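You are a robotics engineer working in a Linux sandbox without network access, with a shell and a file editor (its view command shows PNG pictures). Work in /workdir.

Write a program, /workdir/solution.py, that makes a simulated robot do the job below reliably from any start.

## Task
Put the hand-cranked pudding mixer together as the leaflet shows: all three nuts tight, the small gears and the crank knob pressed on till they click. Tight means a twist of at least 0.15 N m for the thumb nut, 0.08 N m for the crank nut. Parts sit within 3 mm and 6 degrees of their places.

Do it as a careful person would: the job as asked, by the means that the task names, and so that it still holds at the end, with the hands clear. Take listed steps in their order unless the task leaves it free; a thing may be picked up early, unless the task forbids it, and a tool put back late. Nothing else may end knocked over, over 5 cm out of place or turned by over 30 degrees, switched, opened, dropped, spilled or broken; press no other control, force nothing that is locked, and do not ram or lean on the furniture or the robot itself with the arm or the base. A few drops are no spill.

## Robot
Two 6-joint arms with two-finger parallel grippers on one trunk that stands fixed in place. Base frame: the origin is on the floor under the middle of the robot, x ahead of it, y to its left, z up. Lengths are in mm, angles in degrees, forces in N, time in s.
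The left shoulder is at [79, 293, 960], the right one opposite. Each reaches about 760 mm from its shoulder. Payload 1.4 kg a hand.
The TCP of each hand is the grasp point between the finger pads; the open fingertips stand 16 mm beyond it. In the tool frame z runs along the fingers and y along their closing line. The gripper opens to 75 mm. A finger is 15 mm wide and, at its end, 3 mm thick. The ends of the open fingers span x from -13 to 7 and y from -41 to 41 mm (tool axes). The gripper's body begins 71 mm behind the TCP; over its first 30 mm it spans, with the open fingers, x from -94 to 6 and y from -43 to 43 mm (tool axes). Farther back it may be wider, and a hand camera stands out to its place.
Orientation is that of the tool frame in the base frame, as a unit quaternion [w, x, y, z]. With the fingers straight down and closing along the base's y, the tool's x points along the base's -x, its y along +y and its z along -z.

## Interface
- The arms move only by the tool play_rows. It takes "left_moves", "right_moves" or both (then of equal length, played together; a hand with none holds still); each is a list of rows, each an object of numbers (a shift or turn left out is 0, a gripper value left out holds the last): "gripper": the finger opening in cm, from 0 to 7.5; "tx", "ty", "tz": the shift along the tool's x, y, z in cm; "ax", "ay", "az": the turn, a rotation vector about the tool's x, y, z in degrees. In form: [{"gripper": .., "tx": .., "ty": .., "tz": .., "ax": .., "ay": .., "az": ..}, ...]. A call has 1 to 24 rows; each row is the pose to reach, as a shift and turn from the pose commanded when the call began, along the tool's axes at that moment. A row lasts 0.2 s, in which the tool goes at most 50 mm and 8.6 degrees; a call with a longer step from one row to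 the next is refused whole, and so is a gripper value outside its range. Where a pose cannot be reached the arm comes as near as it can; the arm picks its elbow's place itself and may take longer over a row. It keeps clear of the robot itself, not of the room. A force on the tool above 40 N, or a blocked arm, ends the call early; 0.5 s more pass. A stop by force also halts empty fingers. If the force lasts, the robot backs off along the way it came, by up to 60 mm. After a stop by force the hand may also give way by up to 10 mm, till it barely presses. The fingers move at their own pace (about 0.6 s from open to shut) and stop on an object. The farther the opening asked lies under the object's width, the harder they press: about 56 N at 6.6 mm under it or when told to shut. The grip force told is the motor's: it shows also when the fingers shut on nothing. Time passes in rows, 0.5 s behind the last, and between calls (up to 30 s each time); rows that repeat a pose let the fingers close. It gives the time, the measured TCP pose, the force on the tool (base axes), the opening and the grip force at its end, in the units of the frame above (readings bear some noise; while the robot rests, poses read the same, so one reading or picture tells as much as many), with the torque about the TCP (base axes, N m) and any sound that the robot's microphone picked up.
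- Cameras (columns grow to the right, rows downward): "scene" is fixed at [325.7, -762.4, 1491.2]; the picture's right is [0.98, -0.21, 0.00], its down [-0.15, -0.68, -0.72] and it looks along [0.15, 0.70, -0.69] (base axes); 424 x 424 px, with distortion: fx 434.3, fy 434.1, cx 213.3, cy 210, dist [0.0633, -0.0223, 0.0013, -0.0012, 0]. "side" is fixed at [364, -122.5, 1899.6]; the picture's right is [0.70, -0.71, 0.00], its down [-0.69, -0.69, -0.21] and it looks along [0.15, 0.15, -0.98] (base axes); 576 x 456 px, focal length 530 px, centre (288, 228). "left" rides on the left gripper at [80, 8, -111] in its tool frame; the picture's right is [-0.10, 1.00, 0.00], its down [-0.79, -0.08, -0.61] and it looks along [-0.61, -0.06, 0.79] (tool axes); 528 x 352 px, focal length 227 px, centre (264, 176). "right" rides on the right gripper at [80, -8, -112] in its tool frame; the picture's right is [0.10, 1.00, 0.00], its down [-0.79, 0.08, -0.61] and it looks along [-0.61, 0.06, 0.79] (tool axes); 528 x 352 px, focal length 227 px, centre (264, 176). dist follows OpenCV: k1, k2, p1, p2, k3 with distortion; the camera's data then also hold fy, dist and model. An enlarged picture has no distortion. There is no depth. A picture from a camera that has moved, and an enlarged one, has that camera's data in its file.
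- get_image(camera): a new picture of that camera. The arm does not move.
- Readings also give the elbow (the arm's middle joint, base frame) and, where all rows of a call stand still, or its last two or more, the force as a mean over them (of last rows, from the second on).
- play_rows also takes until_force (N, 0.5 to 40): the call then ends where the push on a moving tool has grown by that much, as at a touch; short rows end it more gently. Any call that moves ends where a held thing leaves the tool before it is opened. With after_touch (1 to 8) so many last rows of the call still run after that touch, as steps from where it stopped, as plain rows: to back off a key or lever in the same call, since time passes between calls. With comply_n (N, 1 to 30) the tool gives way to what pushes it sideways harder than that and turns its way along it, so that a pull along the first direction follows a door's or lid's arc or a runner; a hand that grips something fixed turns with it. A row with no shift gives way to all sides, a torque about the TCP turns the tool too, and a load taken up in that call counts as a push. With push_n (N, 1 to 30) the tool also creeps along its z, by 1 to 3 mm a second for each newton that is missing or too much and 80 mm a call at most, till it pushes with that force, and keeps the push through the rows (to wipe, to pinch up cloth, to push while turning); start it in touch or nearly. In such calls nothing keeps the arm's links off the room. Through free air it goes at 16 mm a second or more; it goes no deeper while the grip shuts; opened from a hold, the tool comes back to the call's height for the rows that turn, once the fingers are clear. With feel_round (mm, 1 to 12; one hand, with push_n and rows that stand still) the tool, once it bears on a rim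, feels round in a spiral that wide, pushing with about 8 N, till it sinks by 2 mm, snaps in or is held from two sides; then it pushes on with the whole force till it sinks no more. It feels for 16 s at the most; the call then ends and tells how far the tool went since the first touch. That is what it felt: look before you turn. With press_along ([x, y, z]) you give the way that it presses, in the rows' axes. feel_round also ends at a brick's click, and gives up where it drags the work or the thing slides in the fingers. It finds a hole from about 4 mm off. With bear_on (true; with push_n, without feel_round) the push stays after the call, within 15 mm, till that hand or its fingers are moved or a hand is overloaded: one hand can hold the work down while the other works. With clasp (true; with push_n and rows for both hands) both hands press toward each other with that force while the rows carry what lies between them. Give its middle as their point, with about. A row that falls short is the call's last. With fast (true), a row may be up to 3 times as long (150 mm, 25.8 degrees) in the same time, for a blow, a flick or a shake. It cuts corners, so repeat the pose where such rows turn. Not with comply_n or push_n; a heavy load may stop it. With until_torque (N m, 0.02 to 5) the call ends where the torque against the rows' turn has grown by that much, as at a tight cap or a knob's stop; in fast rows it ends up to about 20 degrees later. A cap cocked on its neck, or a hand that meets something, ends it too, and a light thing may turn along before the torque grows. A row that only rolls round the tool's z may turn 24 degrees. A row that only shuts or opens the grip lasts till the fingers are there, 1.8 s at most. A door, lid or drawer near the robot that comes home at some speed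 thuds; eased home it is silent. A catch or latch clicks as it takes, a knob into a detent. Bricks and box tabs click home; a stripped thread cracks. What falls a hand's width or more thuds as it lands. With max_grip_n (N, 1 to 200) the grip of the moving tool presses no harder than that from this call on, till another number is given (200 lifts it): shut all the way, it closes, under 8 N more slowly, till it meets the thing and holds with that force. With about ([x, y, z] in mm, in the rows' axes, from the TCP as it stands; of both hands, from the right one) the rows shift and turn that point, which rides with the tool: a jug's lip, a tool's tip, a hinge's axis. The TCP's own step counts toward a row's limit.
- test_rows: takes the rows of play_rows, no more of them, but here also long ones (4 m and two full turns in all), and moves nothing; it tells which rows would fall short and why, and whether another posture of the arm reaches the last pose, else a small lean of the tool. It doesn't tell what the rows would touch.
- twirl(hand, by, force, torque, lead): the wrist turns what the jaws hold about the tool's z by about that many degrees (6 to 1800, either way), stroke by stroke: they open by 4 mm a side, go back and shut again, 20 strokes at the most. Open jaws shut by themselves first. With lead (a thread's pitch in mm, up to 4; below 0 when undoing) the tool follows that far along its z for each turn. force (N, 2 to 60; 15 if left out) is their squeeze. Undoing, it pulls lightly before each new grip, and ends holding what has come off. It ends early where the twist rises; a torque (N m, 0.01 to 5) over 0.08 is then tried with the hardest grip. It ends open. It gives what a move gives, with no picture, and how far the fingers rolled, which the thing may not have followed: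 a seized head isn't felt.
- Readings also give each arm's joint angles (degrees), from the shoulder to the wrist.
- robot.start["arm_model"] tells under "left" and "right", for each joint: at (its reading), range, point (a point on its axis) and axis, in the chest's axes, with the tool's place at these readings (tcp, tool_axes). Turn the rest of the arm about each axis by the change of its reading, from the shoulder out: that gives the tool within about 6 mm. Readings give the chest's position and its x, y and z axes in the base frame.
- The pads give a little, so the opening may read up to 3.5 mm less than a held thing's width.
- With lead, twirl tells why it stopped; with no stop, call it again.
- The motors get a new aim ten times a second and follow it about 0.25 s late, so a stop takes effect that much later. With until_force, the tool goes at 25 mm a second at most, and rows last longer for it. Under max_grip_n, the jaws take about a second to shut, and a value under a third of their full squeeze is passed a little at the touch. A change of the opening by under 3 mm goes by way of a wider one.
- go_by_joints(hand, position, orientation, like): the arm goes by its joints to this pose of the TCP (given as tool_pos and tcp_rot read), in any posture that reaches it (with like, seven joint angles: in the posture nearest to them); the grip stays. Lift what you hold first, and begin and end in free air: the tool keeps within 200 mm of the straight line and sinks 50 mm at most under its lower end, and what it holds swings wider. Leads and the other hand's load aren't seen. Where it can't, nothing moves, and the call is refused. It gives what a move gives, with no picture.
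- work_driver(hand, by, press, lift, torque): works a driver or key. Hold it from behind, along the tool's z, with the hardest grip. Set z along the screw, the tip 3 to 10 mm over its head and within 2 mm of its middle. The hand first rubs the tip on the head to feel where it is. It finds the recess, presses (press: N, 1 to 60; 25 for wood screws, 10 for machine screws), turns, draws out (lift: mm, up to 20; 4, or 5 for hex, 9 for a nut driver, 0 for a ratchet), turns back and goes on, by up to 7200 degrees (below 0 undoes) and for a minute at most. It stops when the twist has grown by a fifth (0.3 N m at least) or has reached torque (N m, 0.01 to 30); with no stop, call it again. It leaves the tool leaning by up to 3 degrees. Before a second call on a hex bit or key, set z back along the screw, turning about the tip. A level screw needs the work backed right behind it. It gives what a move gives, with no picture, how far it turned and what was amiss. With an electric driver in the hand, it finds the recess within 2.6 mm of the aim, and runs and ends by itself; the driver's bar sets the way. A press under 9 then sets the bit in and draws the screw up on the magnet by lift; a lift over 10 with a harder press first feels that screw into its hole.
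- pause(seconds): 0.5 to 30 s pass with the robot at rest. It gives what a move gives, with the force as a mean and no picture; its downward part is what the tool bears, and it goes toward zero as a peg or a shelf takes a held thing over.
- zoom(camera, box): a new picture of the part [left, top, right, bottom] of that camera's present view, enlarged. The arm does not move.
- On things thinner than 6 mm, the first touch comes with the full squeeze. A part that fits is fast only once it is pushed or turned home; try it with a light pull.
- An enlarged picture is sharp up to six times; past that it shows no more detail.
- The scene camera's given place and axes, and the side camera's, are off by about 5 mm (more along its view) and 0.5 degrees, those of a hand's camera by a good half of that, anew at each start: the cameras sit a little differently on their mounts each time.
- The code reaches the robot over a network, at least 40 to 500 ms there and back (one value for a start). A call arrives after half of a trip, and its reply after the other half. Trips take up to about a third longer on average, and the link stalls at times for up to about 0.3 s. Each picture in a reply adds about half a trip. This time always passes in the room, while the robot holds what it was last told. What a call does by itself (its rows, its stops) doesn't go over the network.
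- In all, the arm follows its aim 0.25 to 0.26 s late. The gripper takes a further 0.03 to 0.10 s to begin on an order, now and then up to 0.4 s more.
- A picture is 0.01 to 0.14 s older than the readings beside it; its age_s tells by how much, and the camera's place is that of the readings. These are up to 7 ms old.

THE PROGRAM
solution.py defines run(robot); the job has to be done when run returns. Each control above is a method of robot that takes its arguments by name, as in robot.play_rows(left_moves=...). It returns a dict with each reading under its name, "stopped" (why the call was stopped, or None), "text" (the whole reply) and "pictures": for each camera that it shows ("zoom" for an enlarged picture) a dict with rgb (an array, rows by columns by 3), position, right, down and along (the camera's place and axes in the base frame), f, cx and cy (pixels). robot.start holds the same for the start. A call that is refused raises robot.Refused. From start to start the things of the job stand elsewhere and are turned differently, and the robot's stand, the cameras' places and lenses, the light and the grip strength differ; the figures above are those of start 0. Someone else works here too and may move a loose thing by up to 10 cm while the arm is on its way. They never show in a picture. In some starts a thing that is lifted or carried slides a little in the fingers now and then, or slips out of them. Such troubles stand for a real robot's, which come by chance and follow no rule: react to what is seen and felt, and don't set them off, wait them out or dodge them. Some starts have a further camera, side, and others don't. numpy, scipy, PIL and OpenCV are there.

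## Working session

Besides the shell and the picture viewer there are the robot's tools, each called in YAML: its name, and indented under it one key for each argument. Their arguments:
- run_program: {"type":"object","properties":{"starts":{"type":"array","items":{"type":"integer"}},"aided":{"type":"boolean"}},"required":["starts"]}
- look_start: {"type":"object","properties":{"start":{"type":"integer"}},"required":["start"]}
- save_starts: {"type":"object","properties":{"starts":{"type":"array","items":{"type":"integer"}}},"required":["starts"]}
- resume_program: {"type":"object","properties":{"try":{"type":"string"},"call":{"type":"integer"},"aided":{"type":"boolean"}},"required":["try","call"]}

Start 0 reads:
time: 0.0
left_tool_pos: [350.2, 185.6, 963.7]
left_tcp_rot: [0.003, 0.002, 1.0, 0.002]
left_contact_force: [0.0, 0.1, 0.1]
left_moment: [0.0, 0.03, 0.0]
left_grip_width: 75.0
left_grip_force: 0.1
left_joint angles: [19.1, 17.6, 0.0, 87.8, 74.3, 90.3, 18.8]
left_elbow: [154.1, 267.2, 1212.0]
right_tool_pos: [268.2, -454.3, 964.6]
right_tcp_rot: [0.0, 0.003, 1.0, -0.005]
right_contact_force: [-0.6, -0.4, -0.2]
right_moment: [0.01, 0.01, 0.02]
right_grip_width: 75.0
right_grip_force: 0.1
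right_joint angles: [-31.2, 5.0, 0.0, 102.9, 71.8, 90.5, -30.9]
right_elbow: [96.8, -322.1, 1223.0]
chest position: [0.3, 0.1, 960.1]
chest axes: [[1.0, 0.0, 0.0], [0.0, 1.0, 0.0], [0.0, 0.0, 1.0]]
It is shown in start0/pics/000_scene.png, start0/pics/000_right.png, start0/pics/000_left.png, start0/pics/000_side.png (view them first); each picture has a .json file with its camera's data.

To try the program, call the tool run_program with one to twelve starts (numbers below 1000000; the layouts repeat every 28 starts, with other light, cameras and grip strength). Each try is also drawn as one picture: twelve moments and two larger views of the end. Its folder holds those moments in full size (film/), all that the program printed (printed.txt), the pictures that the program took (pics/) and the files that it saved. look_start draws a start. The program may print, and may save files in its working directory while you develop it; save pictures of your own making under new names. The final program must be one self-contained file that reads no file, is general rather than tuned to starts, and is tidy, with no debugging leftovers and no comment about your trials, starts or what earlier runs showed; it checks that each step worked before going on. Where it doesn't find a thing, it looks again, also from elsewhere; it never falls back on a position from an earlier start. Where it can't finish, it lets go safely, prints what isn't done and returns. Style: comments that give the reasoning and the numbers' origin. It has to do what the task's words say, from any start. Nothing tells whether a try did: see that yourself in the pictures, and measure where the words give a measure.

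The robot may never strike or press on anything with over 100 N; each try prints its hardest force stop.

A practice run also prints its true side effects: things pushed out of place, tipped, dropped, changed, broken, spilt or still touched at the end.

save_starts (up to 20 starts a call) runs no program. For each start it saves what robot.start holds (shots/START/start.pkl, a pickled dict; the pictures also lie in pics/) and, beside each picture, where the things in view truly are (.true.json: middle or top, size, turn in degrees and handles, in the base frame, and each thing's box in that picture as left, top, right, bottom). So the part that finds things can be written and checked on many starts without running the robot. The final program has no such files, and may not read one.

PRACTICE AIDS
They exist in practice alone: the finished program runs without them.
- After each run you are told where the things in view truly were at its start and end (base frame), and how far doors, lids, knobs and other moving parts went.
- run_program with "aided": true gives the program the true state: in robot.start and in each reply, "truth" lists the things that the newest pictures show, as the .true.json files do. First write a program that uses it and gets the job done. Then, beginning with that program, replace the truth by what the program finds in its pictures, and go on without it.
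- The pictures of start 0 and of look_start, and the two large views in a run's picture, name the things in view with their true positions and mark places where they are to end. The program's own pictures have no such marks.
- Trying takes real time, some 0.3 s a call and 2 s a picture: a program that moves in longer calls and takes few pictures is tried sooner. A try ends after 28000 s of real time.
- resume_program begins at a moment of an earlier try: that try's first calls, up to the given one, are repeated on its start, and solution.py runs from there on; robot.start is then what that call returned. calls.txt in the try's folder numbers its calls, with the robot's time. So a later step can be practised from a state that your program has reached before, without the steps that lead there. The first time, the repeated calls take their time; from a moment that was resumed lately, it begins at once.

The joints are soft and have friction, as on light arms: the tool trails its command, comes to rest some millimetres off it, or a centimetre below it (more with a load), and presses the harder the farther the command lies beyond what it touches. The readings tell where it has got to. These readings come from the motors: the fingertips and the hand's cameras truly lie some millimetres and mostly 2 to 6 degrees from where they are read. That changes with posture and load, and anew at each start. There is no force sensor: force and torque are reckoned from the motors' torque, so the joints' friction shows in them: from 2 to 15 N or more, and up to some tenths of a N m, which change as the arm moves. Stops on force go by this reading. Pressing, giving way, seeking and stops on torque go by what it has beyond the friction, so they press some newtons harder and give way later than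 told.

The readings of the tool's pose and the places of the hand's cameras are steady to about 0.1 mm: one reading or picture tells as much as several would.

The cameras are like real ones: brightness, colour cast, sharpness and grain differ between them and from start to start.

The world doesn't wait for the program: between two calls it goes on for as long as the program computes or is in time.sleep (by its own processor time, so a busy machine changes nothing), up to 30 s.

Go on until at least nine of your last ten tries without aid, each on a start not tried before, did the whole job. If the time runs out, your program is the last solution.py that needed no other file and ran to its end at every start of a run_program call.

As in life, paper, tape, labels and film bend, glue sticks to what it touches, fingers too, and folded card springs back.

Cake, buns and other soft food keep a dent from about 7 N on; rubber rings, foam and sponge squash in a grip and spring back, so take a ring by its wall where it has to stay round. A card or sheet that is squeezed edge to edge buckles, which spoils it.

```bash
cd /workdir; ls -laR . | head -60; for f in start0/pics/*.json; do echo $f; cat $f; echo; done; nproc; free -g; python3 -V; pip list 2>/dev/null
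```

```text
.:
total 16
drwxr-xr-x  4 agent agent 4096 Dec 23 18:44 .
drwxr-xr-x 22 root  root  4096 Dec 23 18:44 ..
drwxr-xr-x  2 agent agent 4096 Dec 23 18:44 pics
drwxr-xr-x  3 agent agent 4096 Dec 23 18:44 start0

./pics:
total 8
drwxr-xr-x 2 agent agent 4096 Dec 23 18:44 .
drwxr-xr-x 4 agent agent 4096 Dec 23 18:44 ..

./start0:
total 12
drwxr-xr-x 3 agent agent 4096 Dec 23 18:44 .
drwxr-xr-x 4 agent agent 4096 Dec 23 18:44 ..
drwxr-xr-x 2 agent agent 4096 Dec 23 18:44 pics

./start0/pics:
total 1256
drwxr-xr-x 2 agent agent   4096 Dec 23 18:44 .
drwxr-xr-x 3 agent agent   4096 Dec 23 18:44 ..
-rw-r--r-- 1 agent agent    197 Jan  1  1970 000_left.json
-rw-r--r-- 1 agent agent 261139 Jan  1  1970 000_left.png
-rw-r--r-- 1 agent agent    197 Jan  1  1970 000_right.json
-rw-r--r-- 1 agent agent 250146 Jan  1  1970 000_right.png
-rw-r--r-- 1 agent agent    276 Jan  1  1970 000_scene.json
-rw-r--r-- 1 agent agent 283090 Jan  1  1970 000_scene.png
-rw-r--r-- 1 agent agent    195 Jan  1  1970 000_side.json
-rw-r--r-- 1 agent agent 458086 Jan  1  1970 000_side.png
start0/pics/000_left.json
{"position": [268.6, 193.1, 1075.4], "right": [0.1038, 0.9946, 0.0045], "down": [0.7829, -0.0846, 0.6164], "along": [0.6133, -0.0605, -0.7875], "f": 227.3, "cx": 264.0, "cy": 176.0, "age_s": 0.045}
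start0/pics/000_right.json
{"position": [188.5, -459.7, 1076.8], "right": [-0.0902, 0.9959, -0.009], "down": [0.7875, 0.0768, 0.6115], "along": [0.6097, 0.0481, -0.7912], "f": 227.3, "cx": 264.0, "cy": 176.0, "age_s": 0.045}
start0/pics/000_scene.json
{"position": [325.7, -762.4, 1491.2], "right": [0.9772, -0.2124, 0.0], "down": [-0.1472, -0.6773, -0.7208], "along": [0.1531, 0.7044, -0.6931], "f": 434.3, "cx": 213.3, "cy": 210.0, "fy": 434.1, "dist": [0.0633, -0.0223, 0.0013, -0.0012, 0], "model": "radial", "age_s": 0.094}
start0/pics/000_side.json
{"position": [364.0, -122.5, 1899.6], "right": [0.7049, -0.7093, 0.0], "down": [-0.693, -0.6887, -0.2133], "along": [0.1513, 0.1503, -0.977], "f": 529.8, "cx": 288.0, "cy": 228.0, "age_s": 0.065}
2
               total        used        free      shared  buff/cache   available
Mem:               3           0           3           0           0           3
Swap:              0           0           0
Python 3.13.15
```

View /workdir/start0/pics/000_scene.png

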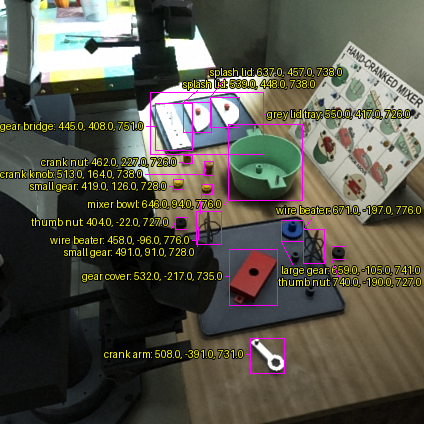

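View /workdir/start0/pics/000_right.png

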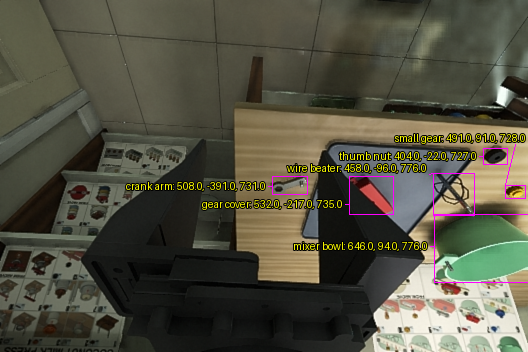

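View /workdir/start0/pics/000_left.png

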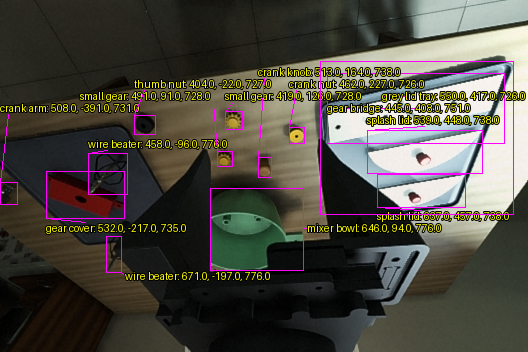

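View /workdir/start0/pics/000_side.png

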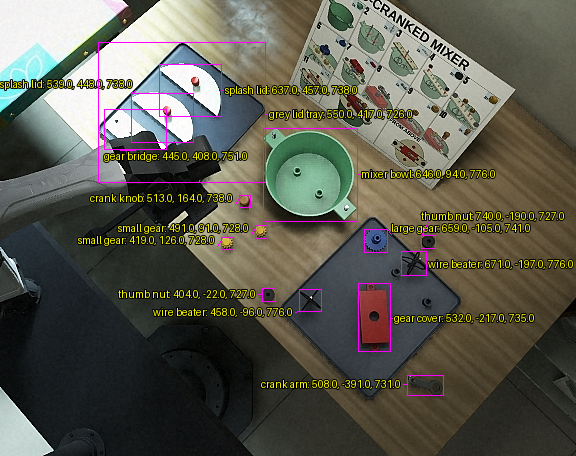

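save_starts:
  starts: [0,1,2,3,4,5,6,7,8,9,10,11,12,13,14,15,16,17,18,19]

```text
shots/0: start.pkl, pics/000_scene.true.json, pics/000_right.true.json, pics/000_left.true.json, pics/000_side.true.json
shots/1: start.pkl, pics/000_scene.true.json, pics/000_right.true.json, pics/000_left.true.json, pics/000_side.true.json
shots/2: start.pkl, pics/000_scene.true.json, pics/000_right.true.json, pics/000_left.true.json, pics/000_side.true.json
shots/3: start.pkl, pics/000_scene.true.json, pics/000_right.true.json, pics/000_left.true.json, pics/000_side.true.json
shots/4: start.pkl, pics/000_scene.true.json, pics/000_right.true.json, pics/000_left.true.json, pics/000_side.true.json
shots/5: start.pkl, pics/000_scene.true.json, pics/000_right.true.json, pics/000_left.true.json, pics/000_side.true.json
shots/6: start.pkl, pics/000_scene.true.json, pics/000_right.true.json, pics/000_left.true.json, pics/000_side.true.json
shots/7: start.pkl, pics/000_scene.true.json, pics/000_right.true.json, pics/000_left.true.json, pics/000_side.true.json
shots/8: start.pkl, pics/000_scene.true.json, pics/000_right.true.json, pics/000_left.true.json, pics/000_side.true.json
shots/9: start.pkl, pics/000_scene.true.json, pics/000_right.true.json, pics/000_left.true.json, pics/000_side.true.json
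shots/10: start.pkl, pics/000_scene.true.json, pics/000_right.true.json, pics/000_left.true.json, pics/000_side.true.json
shots/11: start.pkl, pics/000_scene.true.json, pics/000_right.true.json, pics/000_left.true.json, pics/000_side.true.json
shots/12: start.pkl, pics/000_scene.true.json, pics/000_right.true.json, pics/000_left.true.json, pics/000_side.true.json
shots/13: start.pkl, pics/000_scene.true.json, pics/000_right.true.json, pics/000_left.true.json, pics/000_side.true.json
shots/14: start.pkl, pics/000_scene.true.json, pics/000_right.true.json, pics/000_left.true.json, pics/000_side.true.json
shots/15: start.pkl, pics/000_scene.true.json, pics/000_right.true.json, pics/000_left.true.json, pics/000_side.true.json
shots/16: start.pkl, pics/000_scene.true.json, pics/000_right.true.json, pics/000_left.true.json, pics/000_side.true.json
shots/17: start.pkl, pics/000_scene.true.json, pics/000_right.true.json, pics/000_left.true.json, pics/000_side.true.json
shots/18: start.pkl, pics/000_scene.true.json, pics/000_right.true.json, pics/000_left.true.json, pics/000_side.true.json
shots/19: start.pkl, pics/000_scene.true.json, pics/000_right.true.json, pics/000_left.true.json, pics/000_side.true.json
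```

```bash
cd /workdir; cat > solution.py <<'EOF'
import numpy as np
from PIL import Image
def run(robot):
    s = robot.start
    for k,v in s.items():
        if k!='pictures': print(k, v)
    for k,p in s['pictures'].items(): print(k, {a:b for a,b in p.items() if a!='rgb'})
    print([m for m in dir(robot) if not m.startswith('_')])
    r = robot.zoom(camera='side', box=[285,0,525,190])
    print(r['text']); print({a:b for a,b in r['pictures']['zoom'].items() if a!='rgb'}, r['pictures']['zoom']['rgb'].shape)
    for b in ([290,0,400,110],[380,0,490,110],[330,60,440,170],[410,70,520,180]):
        r = robot.zoom(camera='side', box=b)
    r = robot.zoom(camera='scene', box=[280,40,424,230])
    for b in ([300,50,380,130],[350,80,424,160],[290,100,370,180],[340,140,424,220]):
        r = robot.zoom(camera='scene', box=b)
EOF
```

```text
(no output)
```

run_program:
  starts: [0]
  aided: true

```text
start 0: the program ran to its end; ended at 1 s after 10 calls; force stops 0; side effects: none; picture: runs/002_start0/film.png
truly, at the start (base frame, mm): mixer bowl middle [646.0, 94.0, 776.0], turned -92.0 degrees; wire beater middle [671.0, -197.0, 776.0], turned -117.0 degrees; wire beater middle [458.0, -96.0, 776.0], turned 52.0 degrees; gear bridge middle [445.0, 408.0, 751.0], turned -85.0 degrees; large gear middle [659.0, -105.0, 741.0], turned 22.0 degrees; gear cover middle [532.0, -217.0, 735.0], turned 47.0 degrees; crank arm middle [508.0, -391.0, 731.0], turned 119.0 degrees; splash lid middle [539.0, 448.0, 738.0], turned -85.0 degrees; splash lid middle [637.0, 457.0, 738.0], turned -85.0 degrees; small gear middle [419.0, 126.0, 728.0], turned 82.0 degrees; small gear middle [491.0, 91.0, 728.0], turned 157.0 degrees; thumb nut middle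 [404.0, -22.0, 727.0], turned 54.0 degrees; thumb nut middle [740.0, -190.0, 727.0], turned 170.0 degrees; crank nut middle [462.0, 227.0, 726.0], turned -29.0 degrees; crank knob middle [513.0, 164.0, 738.0], turned -24.0 degrees; grey lid tray middle [550.0, 417.0, 726.0], turned -85.0 degrees
truly, at the end (base frame, mm): mixer bowl middle [646.0, 94.0, 776.0], turned -92.0 degrees; wire beater middle [671.0, -197.0, 776.0], turned -117.0 degrees; wire beater middle [458.0, -96.0, 776.0], turned 52.0 degrees; gear bridge middle [445.0, 408.0, 751.0], turned -85.0 degrees; large gear middle [659.0, -105.0, 741.0], turned 22.0 degrees; gear cover middle [532.0, -217.0, 735.0], turned 47.0 degrees; crank arm middle [508.0, -391.0, 731.0], turned 119.0 degrees; splash lid middle [539.0, 448.0, 738.0], turned -85.0 degrees; splash lid middle [637.0, 457.0, 738.0], turned -85.0 degrees; small gear middle [419.0, 126.0, 728.0], turned 82.0 degrees; small gear middle [491.0, 91.0, 728.0], turned 157.0 degrees; thumb nut middle [404.0, -22.0, 727.0], turned 54.0 degrees; thumb nut middle [740.0, -190.0, 727.0], turned 170.0 degrees; crank nut middle [462.0, 227.0, 726.0], turned -29.0 degrees; crank knob middle [513.0, 164.0, 738.0], turned -24.0 degrees; grey lid tray middle [550.0, 417.0, 726.0], turned -85.0 degrees
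9, 293.4, 0.0], [154.3, 267.4, 251.6], [392.6, 185.0, 244.2], [430.3, 172.0, 170.4], [393.2, 185.0, 134.9]], 'axis': [[0.0, 0.0, -1.0], [0.3267, 0.9451, 0.0], [0.0, 0.0, 0.0], [0.3267, 0.9451, 0.0], [0.3267, 0.9451, 0.0], [0.9451, -0.3267, 0.0047], [-0.006, -0.0032, 1.0]], 'slides': [False, False, False, False, False, False, False], 'tcp': [350.0, 185.6, 3.7], 'tool_axes': [[-1.0, 0.005, -0.006], [0.005, 1.0, 0.0032], [0.006, 0.0032, -1.0]]}, 'right': {'at': [-31.24, 4.99, 0.0, 102.87, 71.83, 90.48, -30.92], 'range': [[-148.0, 173.0], [-88.0, 118.0], [0.0, 0.0], [2.0, 175.0], [-88.0, 88.0], [2.0, 178.0], [-118.0, 118.0]], 'point': [[60.0, -300.0, -40.9], [77.1, -310.4, 0.0], [77.1, -310.4, 0.0], [96.7, -322.2, 263.0], [311.9, -452.7, 245.0], [346.0, -473.4, 171.2], [312.2, -453.3, 135.7]], 'axis': [[0.0, 0.0, 1.0], [0.5186, 0.855, 0.0], [0.0, 0.0, 0.0], [0.5186, 0.855, 0.0], [0.5186, 0.855, 0.0], [-0.855, 0.5186, -0.0055], [0.0003, -0.01, -1.0]], 'slides': [False, False, False, False, False, False, False], 'tcp': [268.2, -454.4, 4.7], 'tool_axes': [[-1.0, 0.0056, -0.0004], [0.0056, 0.9999, -0.01], [0.0003, -0.01, -1.0]]}}
scene {'position': array([ 325.7, -762.4, 1491.2]), 'right': array([ 0.9772, -0.2124,  0.    ]), 'down': array([-0.1472, -0.6773, -0.7208]), 'along': array([ 0.1531,  0.7044, -0.6931]), 'f': 434.3, 'cx': 213.3, 'cy': 210.0, 'fy': 434.1, 'dist': array([ 0.0633, -0.0223,  0.0013, -0.0012,  0.    ]), 'model': 'radial', 'age_s': 0.094}
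right {'position': array([ 188.5, -459.7, 1076.8]), 'right': array([-0.0902,  0.9959, -0.009 ]), 'down': array([0.7875, 0.0768, 0.6115]), 'along': array([ 0.6097,  0.0481, -0.7912]), 'f': 227.3, 'cx': 264.0, 'cy': 176.0, 'age_s': 0.045}
left {'position': array([ 268.6,  193.1, 1075.4]), 'right': array([0.1038, 0.9946, 0.0045]), 'down': array([ 0.7829, -0.0846,  0.6164]), 'along': array([ 0.6133, -0.0605, -0.7875]), 'f': 227.3, 'cx': 264.0, 'cy': 176.0, 'age_s': 0.045}
side {'position': array([ 364. , -122.5, 1899.6]), 'right': array([ 0.7049, -0.7093,  0.    ]), 'down': array([-0.693 , -0.6887, -0.2133]), 'along': array([ 0.1513,  0.1503, -0.977 ]), 'f': 529.8, 'cx': 288.0, 'cy': 228.0, 'age_s': 0.065}
['Refused', 'start']
2.40 times; it has an f, cx and cy of its own
{'position': array([ 364. , -122.5, 1899.6]), 'right': array([ 0.7049, -0.7093,  0.    ]), 'down': array([-0.693 , -0.6887, -0.2133]), 'along': array([ 0.1513,  0.1503, -0.977 ]), 'f': 1271.6, 'cx': 7.2, 'cy': 547.2, 'age_s': 0.049} (456, 576, 3)
```

```bash
cd /workdir; ls -R runs | head -60; cat runs/002_start0/printed.txt | cut -c1-3000 | head -40; cat runs/002_start0/calls.txt; python3 -c "
import json;d=json.load(open('shots/0/pics/000_side.true.json'))
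for x in d if isinstance(d,list) else d.items(): print(x)"
```

```text
runs:
002_start0

runs/002_start0:
calls.txt
film
film.png
pics
printed.txt
solution.py

runs/002_start0/film:
00_0s.png
01_0s.png
02_0s.png
03_0s.png
04_0s.png
05_0s.png
06_1s.png
07_1s.png
08_1s.png
09_1s.png
10_1s.png
11_1s.png

runs/002_start0/pics:
000_left.json
000_left.png
000_right.json
000_right.png
000_scene.json
000_scene.png
000_side.json
000_side.png
001_zoom.json
001_zoom.png
002_zoom.json
002_zoom.png
003_zoom.json
003_zoom.png
004_zoom.json
004_zoom.png
005_zoom.json
005_zoom.png
006_zoom.json
006_zoom.png
007_zoom.json
007_zoom.png
008_zoom.json
008_zoom.png
009_zoom.json
009_zoom.png
010_zoom.json
010_zoom.png
stopped None
text time: 0.0
left_tool_pos: [350.2, 185.6, 963.7]
left_tcp_rot: [0.003, 0.002, 1.0, 0.002]
left_contact_force: [0.0, 0.1, 0.1]
left_moment: [0.0, 0.03, 0.0]
left_grip_width: 75.0
left_grip_force: 0.1
left_joint angles: [19.1, 17.6, 0.0, 87.8, 74.3, 90.3, 18.8]
left_elbow: [154.1, 267.2, 1212.0]
right_tool_pos: [268.2, -454.3, 964.6]
right_tcp_rot: [0.0, 0.003, 1.0, -0.005]
right_contact_force: [-0.6, -0.4, -0.2]
right_moment: [0.01, 0.01, 0.02]
right_grip_width: 75.0
right_grip_force: 0.1
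right_joint angles: [-31.2, 5.0, 0.0, 102.9, 71.8, 90.5, -30.9]
right_elbow: [96.8, -322.1, 1223.0]
chest position: [0.3, 0.1, 960.1]
chest axes: [[1.0, 0.0, 0.0], [0.0, 1.0, 0.0], [0.0, 0.0, 1.0]]
time 0.0
left_tool_pos [350.2, 185.6, 963.7]
left_tcp_rot [0.003, 0.002, 1.0, 0.002]
left_contact_force [0.0, 0.1, 0.1]
left_moment [0.0, 0.03, 0.0]
left_grip_width 75.0
left_grip_force 0.1
left_joint angles [19.1, 17.6, 0.0, 87.8, 74.3, 90.3, 18.8]
left_elbow [154.1, 267.2, 1212.0]
right_tool_pos [268.2, -454.3, 964.6]
right_tcp_rot [0.0, 0.003, 1.0, -0.005]
right_contact_force [-0.6, -0.4, -0.2]
right_moment [0.01, 0.01, 0.02]
right_grip_width 75.0
right_grip_force 0.1
right_joint angles [-31.2, 5.0, 0.0, 102.9, 71.8, 90.5, -30.9]
right_elbow [96.8, -322.1, 1223.0]
chest position [0.3, 0.1, 960.1]
chest axes [[1.0, 0.0, 0.0], [0.0, 1.0, 0.0], [0.0, 0.0, 1.0]]
truth [{'name': 'mixer bowl', 'centre': [646.0, 94.0, 776.0], 'size': [252.0, 191.0, 112.0], 'yaw': -92.0, 'tilt': 0, 'foot_top_z': [720.0, 832.0]}, {'name': 'wire beater', 'centre': [671.0, -197.0, 776.0], 'size': [45.0, 45.0, 104.0], 'yaw': -117.0, 'tilt': 0, 'foot_top_z': [724.0, 828.0]}, {'name': 'wire beater', 'centre': [458.0, -96.0, 776.0], 'size': [45.0, 45.0, 104.0], 'yaw': 52.0, 'tilt': 0, 'foot_top_z': [724.0, 828.0]}, {'name': 'gear bridge', 'centre': [445.0, 408.0, 751.0], 'size': [252.0, 56.0, 54.0], 'yaw': -85.0, 'tilt': 0, 'foot_top_z': [724.0, 778.0]}, {'name': 'large gear', 'centre': [659.0, -105.0, 741.0], 'size': [47.0, 46.0, 34.0], 'yaw': 22.0, 'tilt': 0, 'foot_top_z': [724.0, 758.0]}, {'name': 'gear cover', 'centre': [532.0, -217.0, 735.0], 'size': [146.0, 59.0, 23.0], 'yaw': 47.0, 'tilt': 0, 'foot_top_z': [724.0, 747.0]}, {'name': 'crank arm', 'centre': [508.0, -391.0, 731.0], 'size': [73.0, 29.0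, 23.0], 'yaw': 119.0, 'tilt': 0, 'foot_top_z': [720.0, 743.0]}, {'name': 'splash lid', 'centre': [539.0, 448.0, 738.0], 'size': [186.0, 68.0, 28.0], 'yaw': -85.0, 'tilt': 0, 'foot_top_z': [724.0, 752.0]}, {'name': 'splash lid', 'centre': [637.0, 457.0, 738.0], 'size': [186.0, 68.0, 28.0], 'yaw': -85.0, 'tilt': 0, 'foot_top_z': [724.0, 752.0]}, {'name': 'small gear', 'centre': [419.0, 126.0, 728.0], 'size': [23.0, 23.0, 17.0], 'yaw': 82.0, 'tilt': 0, 'foot_top_z': [720.0, 737.0]}, {'name': 'small gear', 'centre': [491.0, 91.0, 728.0], 'size': [23.0, 23.0, 17.0], 'yaw': 157.0, 'tilt': 0, 'foot_top_z': [720.0, 737.0]}, {'name': 'thumb nut', 'centre': [404.0, -22.0, 727.0], 'size': [28.0, 28.0, 15.0], 'yaw': 54.0, 'tilt': 0, 'foot_top_z': [720.0, 735.0]}, {'name': 'thumb nut', 'centre': [740.0, -190.0, 727.0], 'size': [28.0, 28.0, 15.0], 'yaw': 170.0, 'tilt': 0, 'foot_top_z': [720.0, 735.0]}, {'name': 'crank nut', 'centre': [462.0, 227.0, 726.0], 'size': [24.0, 24.0, 13.0], 'yaw': -29.0, 'tilt': 0, 'foot_top_z': [720.0, 733.0]}, {'name': 'crank knob', 'centre': [513.0, 164.0, 738.0], 'size': [24.0, 24.0, 36.0], 'yaw': -24.0, 'tilt': 0, 'foot_top_z': [720.0, 756.0]}, {'name': 'grey lid tray', 'centre': [550.0, 417.0, 726.0], 'size': [275.0, 300.0, 12.0], 'yaw': -85.0, 'tilt': 0, 'foot_top_z': [720.0, 732.0]}]
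1 0.1 s zoom
2 0.1 s zoom
3 0.2 s zoom
4 0.3 s zoom
5 0.4 s zoom
6 0.5 s zoom
7 0.6 s zoom
8 0.7 s zoom
9 0.8 s zoom
10 0.9 s zoom
('time_s', 0.0)
('things', [{'name': 'mixer bowl', 'centre': [646.0, 94.0, 776.0], 'size': [252.0, 191.0, 112.0], 'yaw': -92.0, 'tilt': 0, 'foot_top_z': [720.0, 832.0], 'box': [263, 128, 357, 221]}, {'name': 'wire beater', 'centre': [671.0, -197.0, 776.0], 'size': [45.0, 45.0, 104.0], 'yaw': -117.0, 'tilt': 0, 'foot_top_z': [724.0, 828.0], 'box': [401, 251, 426, 275]}, {'name': 'wire beater', 'centre': [458.0, -96.0, 776.0], 'size': [45.0, 45.0, 104.0], 'yaw': 52.0, 'tilt': 0, 'foot_top_z': [724.0, 828.0], 'box': [299, 289, 321, 311]}, {'name': 'gear bridge', 'centre': [445.0, 408.0, 751.0], 'size': [252.0, 56.0, 54.0], 'yaw': -85.0, 'tilt': 0, 'foot_top_z': [724.0, 778.0], 'box': [104, 109, 166, 149]}, {'name': 'large gear', 'centre': [659.0, -105.0, 741.0], 'size': [47.0, 46.0, 34.0], 'yaw': 22.0, 'tilt': 0, 'foot_top_z': [724.0, 758.0], 'box': [364, 229, 387, 252]}, {'name': 'gear cover', 'centre': [532.0, -217.0, 735.0], 'size': [146.0, 59.0, 23.0], 'yaw': 47.0, 'tilt': 0, 'foot_top_z': [724.0, 747.0], 'box': [358, 283, 390, 351]}, {'name': 'crank arm', 'centre': [508.0, -391.0, 731.0], 'size': [73.0, 29.0, 23.0], 'yaw': 119.0, 'tilt': 0, 'foot_top_z': [720.0, 743.0], 'box': [407, 375, 443, 395]}, {'name': 'splash lid', 'centre': [539.0, 448.0, 738.0], 'size': [186.0, 68.0, 28.0], 'yaw': -85.0, 'tilt': 0, 'foot_top_z': [724.0, 752.0], 'box': [131, 93, 193, 142]}, {'name': 'splash lid', 'centre': [637.0, 457.0, 738.0], 'size': [186.0, 68.0, 28.0], 'yaw': -85.0, 'tilt': 0, 'foot_top_z': [724.0, 752.0], 'box': [159, 64, 221, 116]}, {'name': 'small gear', 'centre': [419.0, 126.0, 728.0], 'size': [23.0, 23.0, 17.0], 'yaw': 82.0, 'tilt': 0, 'foot_top_z':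 [720.0, 737.0], 'box': [221, 237, 233, 249]}, {'name': 'small gear', 'centre': [491.0, 91.0, 728.0], 'size': [23.0, 23.0, 17.0], 'yaw': 157.0, 'tilt': 0, 'foot_top_z': [720.0, 737.0], 'box': [255, 225, 267, 238]}, {'name': 'thumb nut', 'centre': [404.0, -22.0, 727.0], 'size': [28.0, 28.0, 15.0], 'yaw': 54.0, 'tilt': 0, 'foot_top_z': [720.0, 735.0], 'box': [262, 288, 275, 301]}, {'name': 'thumb nut', 'centre': [740.0, -190.0, 727.0], 'size': [28.0, 28.0, 15.0], 'yaw': 170.0, 'tilt': 0, 'foot_top_z': [720.0, 735.0], 'box': [421, 235, 435, 248]}, {'name': 'crank nut', 'centre': [462.0, 227.0, 726.0], 'size': [24.0, 24.0, 13.0], 'yaw': -29.0, 'tilt': 0, 'foot_top_z': [720.0, 733.0]}, {'name': 'crank knob', 'centre': [513.0, 164.0, 738.0], 'size': [24.0, 24.0, 36.0], 'yaw': -24.0, 'tilt': 0, 'foot_top_z': [720.0, 756.0], 'box': [239, 195, 250, 207]}, {'name': 'grey lid tray', 'centre': [550.0, 417.0, 726.0], 'size': [275.0, 300.0, 12.0], 'yaw': -85.0, 'tilt': 0, 'foot_top_z': [720.0, 732.0], 'box': [98, 42, 265, 182]}])
```

View /workdir/runs/002_start0/pics/001_zoom.png

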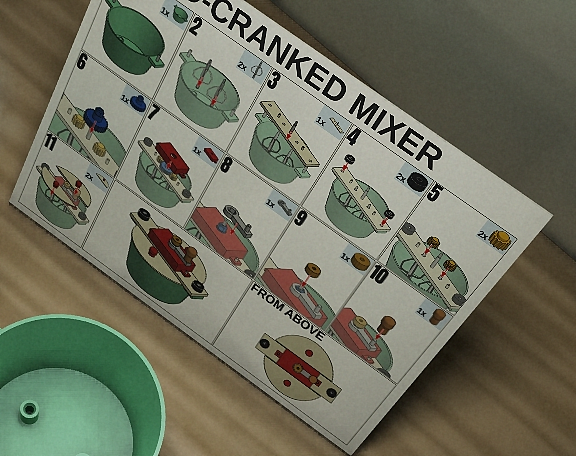

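View /workdir/runs/002_start0/film.png

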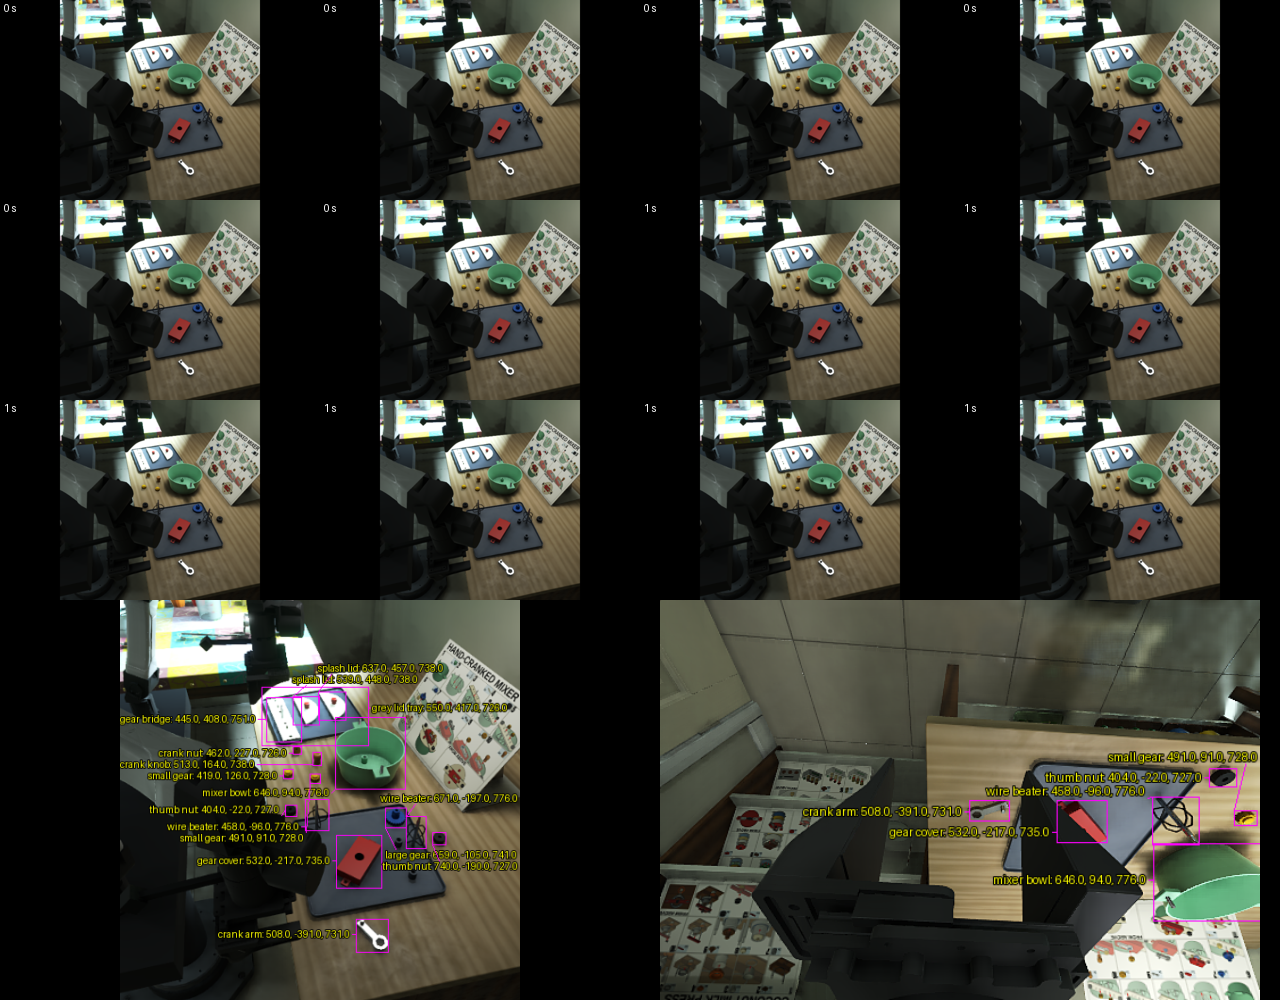

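```bash
cd /workdir; python3 -c "
from PIL import Image
ims=[Image.open(f'runs/002_start0/pics/00{i}_zoom.png') for i in (2,3,4,5)]
print([i.size for i in ims])
W=Image.new('RGB',(2*ims[0].size[0],2*ims[0].size[1]))
for k,i in enumerate(ims): W.paste(i,((k%2)*i.size[0],(k//2)*i.size[1]))
W.save('/tmp/a.png')
"
```

```text
[(576, 456), (576, 456), (576, 456), (576, 456)]
```

View /tmp/a.png

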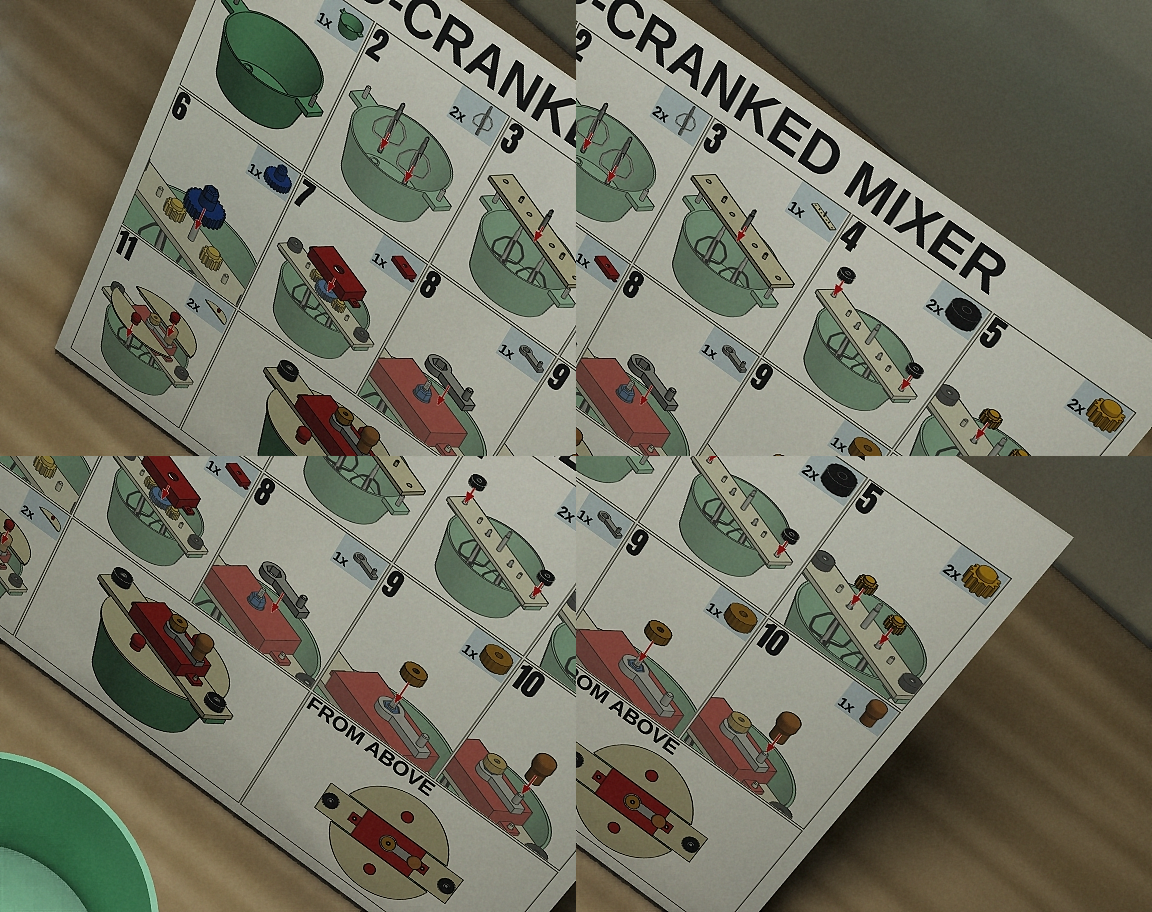

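```bash
cd /workdir; cat > /tmp/m.py <<'EOF'
import pickle, numpy as np, json
from PIL import Image, ImageDraw
W=Image.new('RGB',(424*4,424*3))
for s in range(20):
    d=pickle.load(open(f'shots/{s}/start.pkl','rb'))
    print(s, {k:(p['rgb'].shape, np.round(p['position']).tolist(), p['f']) for k,p in d['pictures'].items() if k in('scene','side')}, d['left_tool_pos'], d['right_tool_pos'], d['chest position'])
for off in (0,10):
    W=Image.new('RGB',(500*4,440*3))
    for s in range(off,off+10):
        d=pickle.load(open(f'shots/{s}/start.pkl','rb'))
        im=Image.fromarray(d['pictures']['scene']['rgb']); im.thumbnail((500,440))
        ImageDraw.Draw(im).text((3,3),str(s),fill='yellow')
        W.paste(im,(((s-off)%4)*500,((s-off)//4)*440))
    W.save(f'/tmp/sc{off}.png')
EOF
python3 /tmp/m.py
```

```text
0 {'scene': ((424, 424, 3), [326.0, -762.0, 1491.0], 434.3), 'side': ((456, 576, 3), [364.0, -122.0, 1900.0], 529.8)} [350.2, 185.6, 963.7] [268.2, -454.3, 964.6] [0.3, 0.1, 960.1]
1 {'scene': ((424, 424, 3), [355.0, -608.0, 1673.0], 389.5), 'side': ((456, 576, 3), [306.0, 184.0, 1892.0], 506.6)} [259.1, 459.3, 999.0] [260.8, -461.9, 964.4] [-0.1, -0.2, 959.8]
2 {'scene': ((424, 424, 3), [220.0, 950.0, 1424.0], 437.2), 'side': ((456, 576, 3), [218.0, -42.0, 1922.0], 417.3)} [310.0, 124.4, 963.9] [309.0, -127.1, 964.0] [0.2, 0.0, 960.0]
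3 {'scene': ((424, 424, 3), [243.0, 894.0, 1408.0], 402.3), 'side': ((456, 576, 3), [639.0, -124.0, 1819.0], 399.9)} [291.2, 163.1, 1022.0] [310.0, -122.9, 998.2] [-0.1, 0.2, 960.2]
4 {'scene': ((424, 424, 3), [154.0, -1173.0, 1868.0], 566.5), 'side': ((456, 576, 3), [198.0, -469.0, 1854.0], 479.5)} [267.8, -53.2, 965.3] [248.3, -347.4, 964.3] [-0.1, -0.0, 960.1]
5 {'scene': ((424, 424, 3), [608.0, -709.0, 1442.0], 438.9), 'side': ((456, 576, 3), [-28.0, 104.0, 2211.0], 614.0)} [277.5, 282.2, 1008.0] [298.7, -395.5, 984.3] [-0.1, 0.1, 960.1]
6 {'scene': ((424, 424, 3), [592.0, -1227.0, 1547.0], 566.5), 'side': ((456, 576, 3), [294.0, -0.0, 1884.0], 467.4)} [270.9, 445.3, 998.1] [248.2, -475.4, 962.8] [-0.1, 0.2, 960.1]
7 {'scene': ((424, 424, 3), [63.0, 1031.0, 1742.0], 566.5), 'side': ((456, 576, 3), [578.0, 43.0, 1934.0], 540.7)} [308.7, 126.2, 993.2] [351.1, -181.0, 963.8] [-0.0, 0.1, 960.1]
8 {'scene': ((424, 424, 3), [-30.0, 711.0, 1938.0], 553.2), 'side': ((456, 576, 3), [545.0, 1.0, 1870.0], 483.8)} [265.4, 63.4, 963.9] [313.0, -240.4, 1023.4] [0.0, -0.0, 960.1]
9 {'scene': ((424, 424, 3), [910.0, -191.0, 1674.0], 407.0), 'side': ((456, 576, 3), [94.0, -56.0, 1803.0], 458.3)} [348.4, 244.3, 1001.1] [319.8, -101.7, 963.8] [0.1, 0.2, 960.0]
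10 {'scene': ((424, 424, 3), [381.0, -675.0, 1589.0], 435.2), 'side': ((456, 576, 3), [81.0, -27.0, 2232.0], 626.4)} [337.8, 201.7, 964.2] [280.2, -434.5, 963.3] [0.1, 0.0, 960.0]
11 {'scene': ((424, 424, 3), [281.0, -794.0, 1397.0], 442.7), 'side': ((456, 576, 3), [278.0, 76.0, 1873.0], 463.4)} [321.8, 89.8, 965.0] [279.0, -183.7, 1022.8] [-0.1, 0.0, 959.9]
12 {'scene': ((424, 424, 3), [30.0, -737.0, 1397.0], 460.7), 'side': ((456, 576, 3), [594.0, -268.0, 1868.0], 476.5)} [310.7, 121.0, 1004.5] [350.8, -182.1, 963.7] [0.1, -0.2, 960.0]
13 {'scene': ((424, 424, 3), [107.0, -816.0, 1509.0], 425.6), 'side': ((456, 576, 3), [182.0, 147.0, 1908.0], 489.5)} [291.9, 414.4, 961.0] [354.3, -280.2, 964.6] [0.1, -0.0, 960.0]
14 {'scene': ((424, 424, 3), [768.0, 665.0, 1672.0], 348.4), 'side': ((456, 576, 3), [-73.0, 36.0, 2199.0], 626.4)} [338.2, 205.9, 963.5] [279.4, -433.3, 961.3] [-0.1, 0.1, 960.1]
15 {'scene': ((424, 424, 3), [96.0, -1045.0, 1632.0], 566.5), 'side': ((456, 576, 3), [-11.0, 111.0, 1801.0], 591.8)} [285.3, 426.5, 962.3] [344.7, -190.2, 964.1] [-0.0, 0.0, 960.1]
16 {'scene': ((424, 424, 3), [215.0, 828.0, 1496.0], 428.0), 'side': ((456, 576, 3), [67.0, -221.0, 2236.0], 626.4)} [314.1, 116.1, 963.8] [247.8, -477.5, 993.1] [0.1, -0.0, 959.9]
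17 {'scene': ((424, 424, 3), [-52.0, -740.0, 1414.0], 401.4), 'side': ((456, 576, 3), [96.0, -132.0, 1868.0], 503.8)} [284.4, 420.8, 992.8] [275.9, -188.0, 1016.9] [-0.0, 0.0, 960.0]
18 {'scene': ((424, 424, 3), [105.0, -410.0, 1687.0], 395.6), 'side': ((456, 576, 3), [247.0, 142.0, 1900.0], 446.9)} [310.9, 292.7, 986.2] [294.4, -404.7, 961.2] [-0.0, 0.1, 960.0]
19 {'scene': ((424, 424, 3), [89.0, -336.0, 1718.0], 485.0), 'side': ((456, 576, 3), [137.0, 86.0, 2222.0], 623.0)} [298.4, 257.9, 1032.4] [303.0, -388.1, 962.2] [-0.1, 0.1, 960.0]
```

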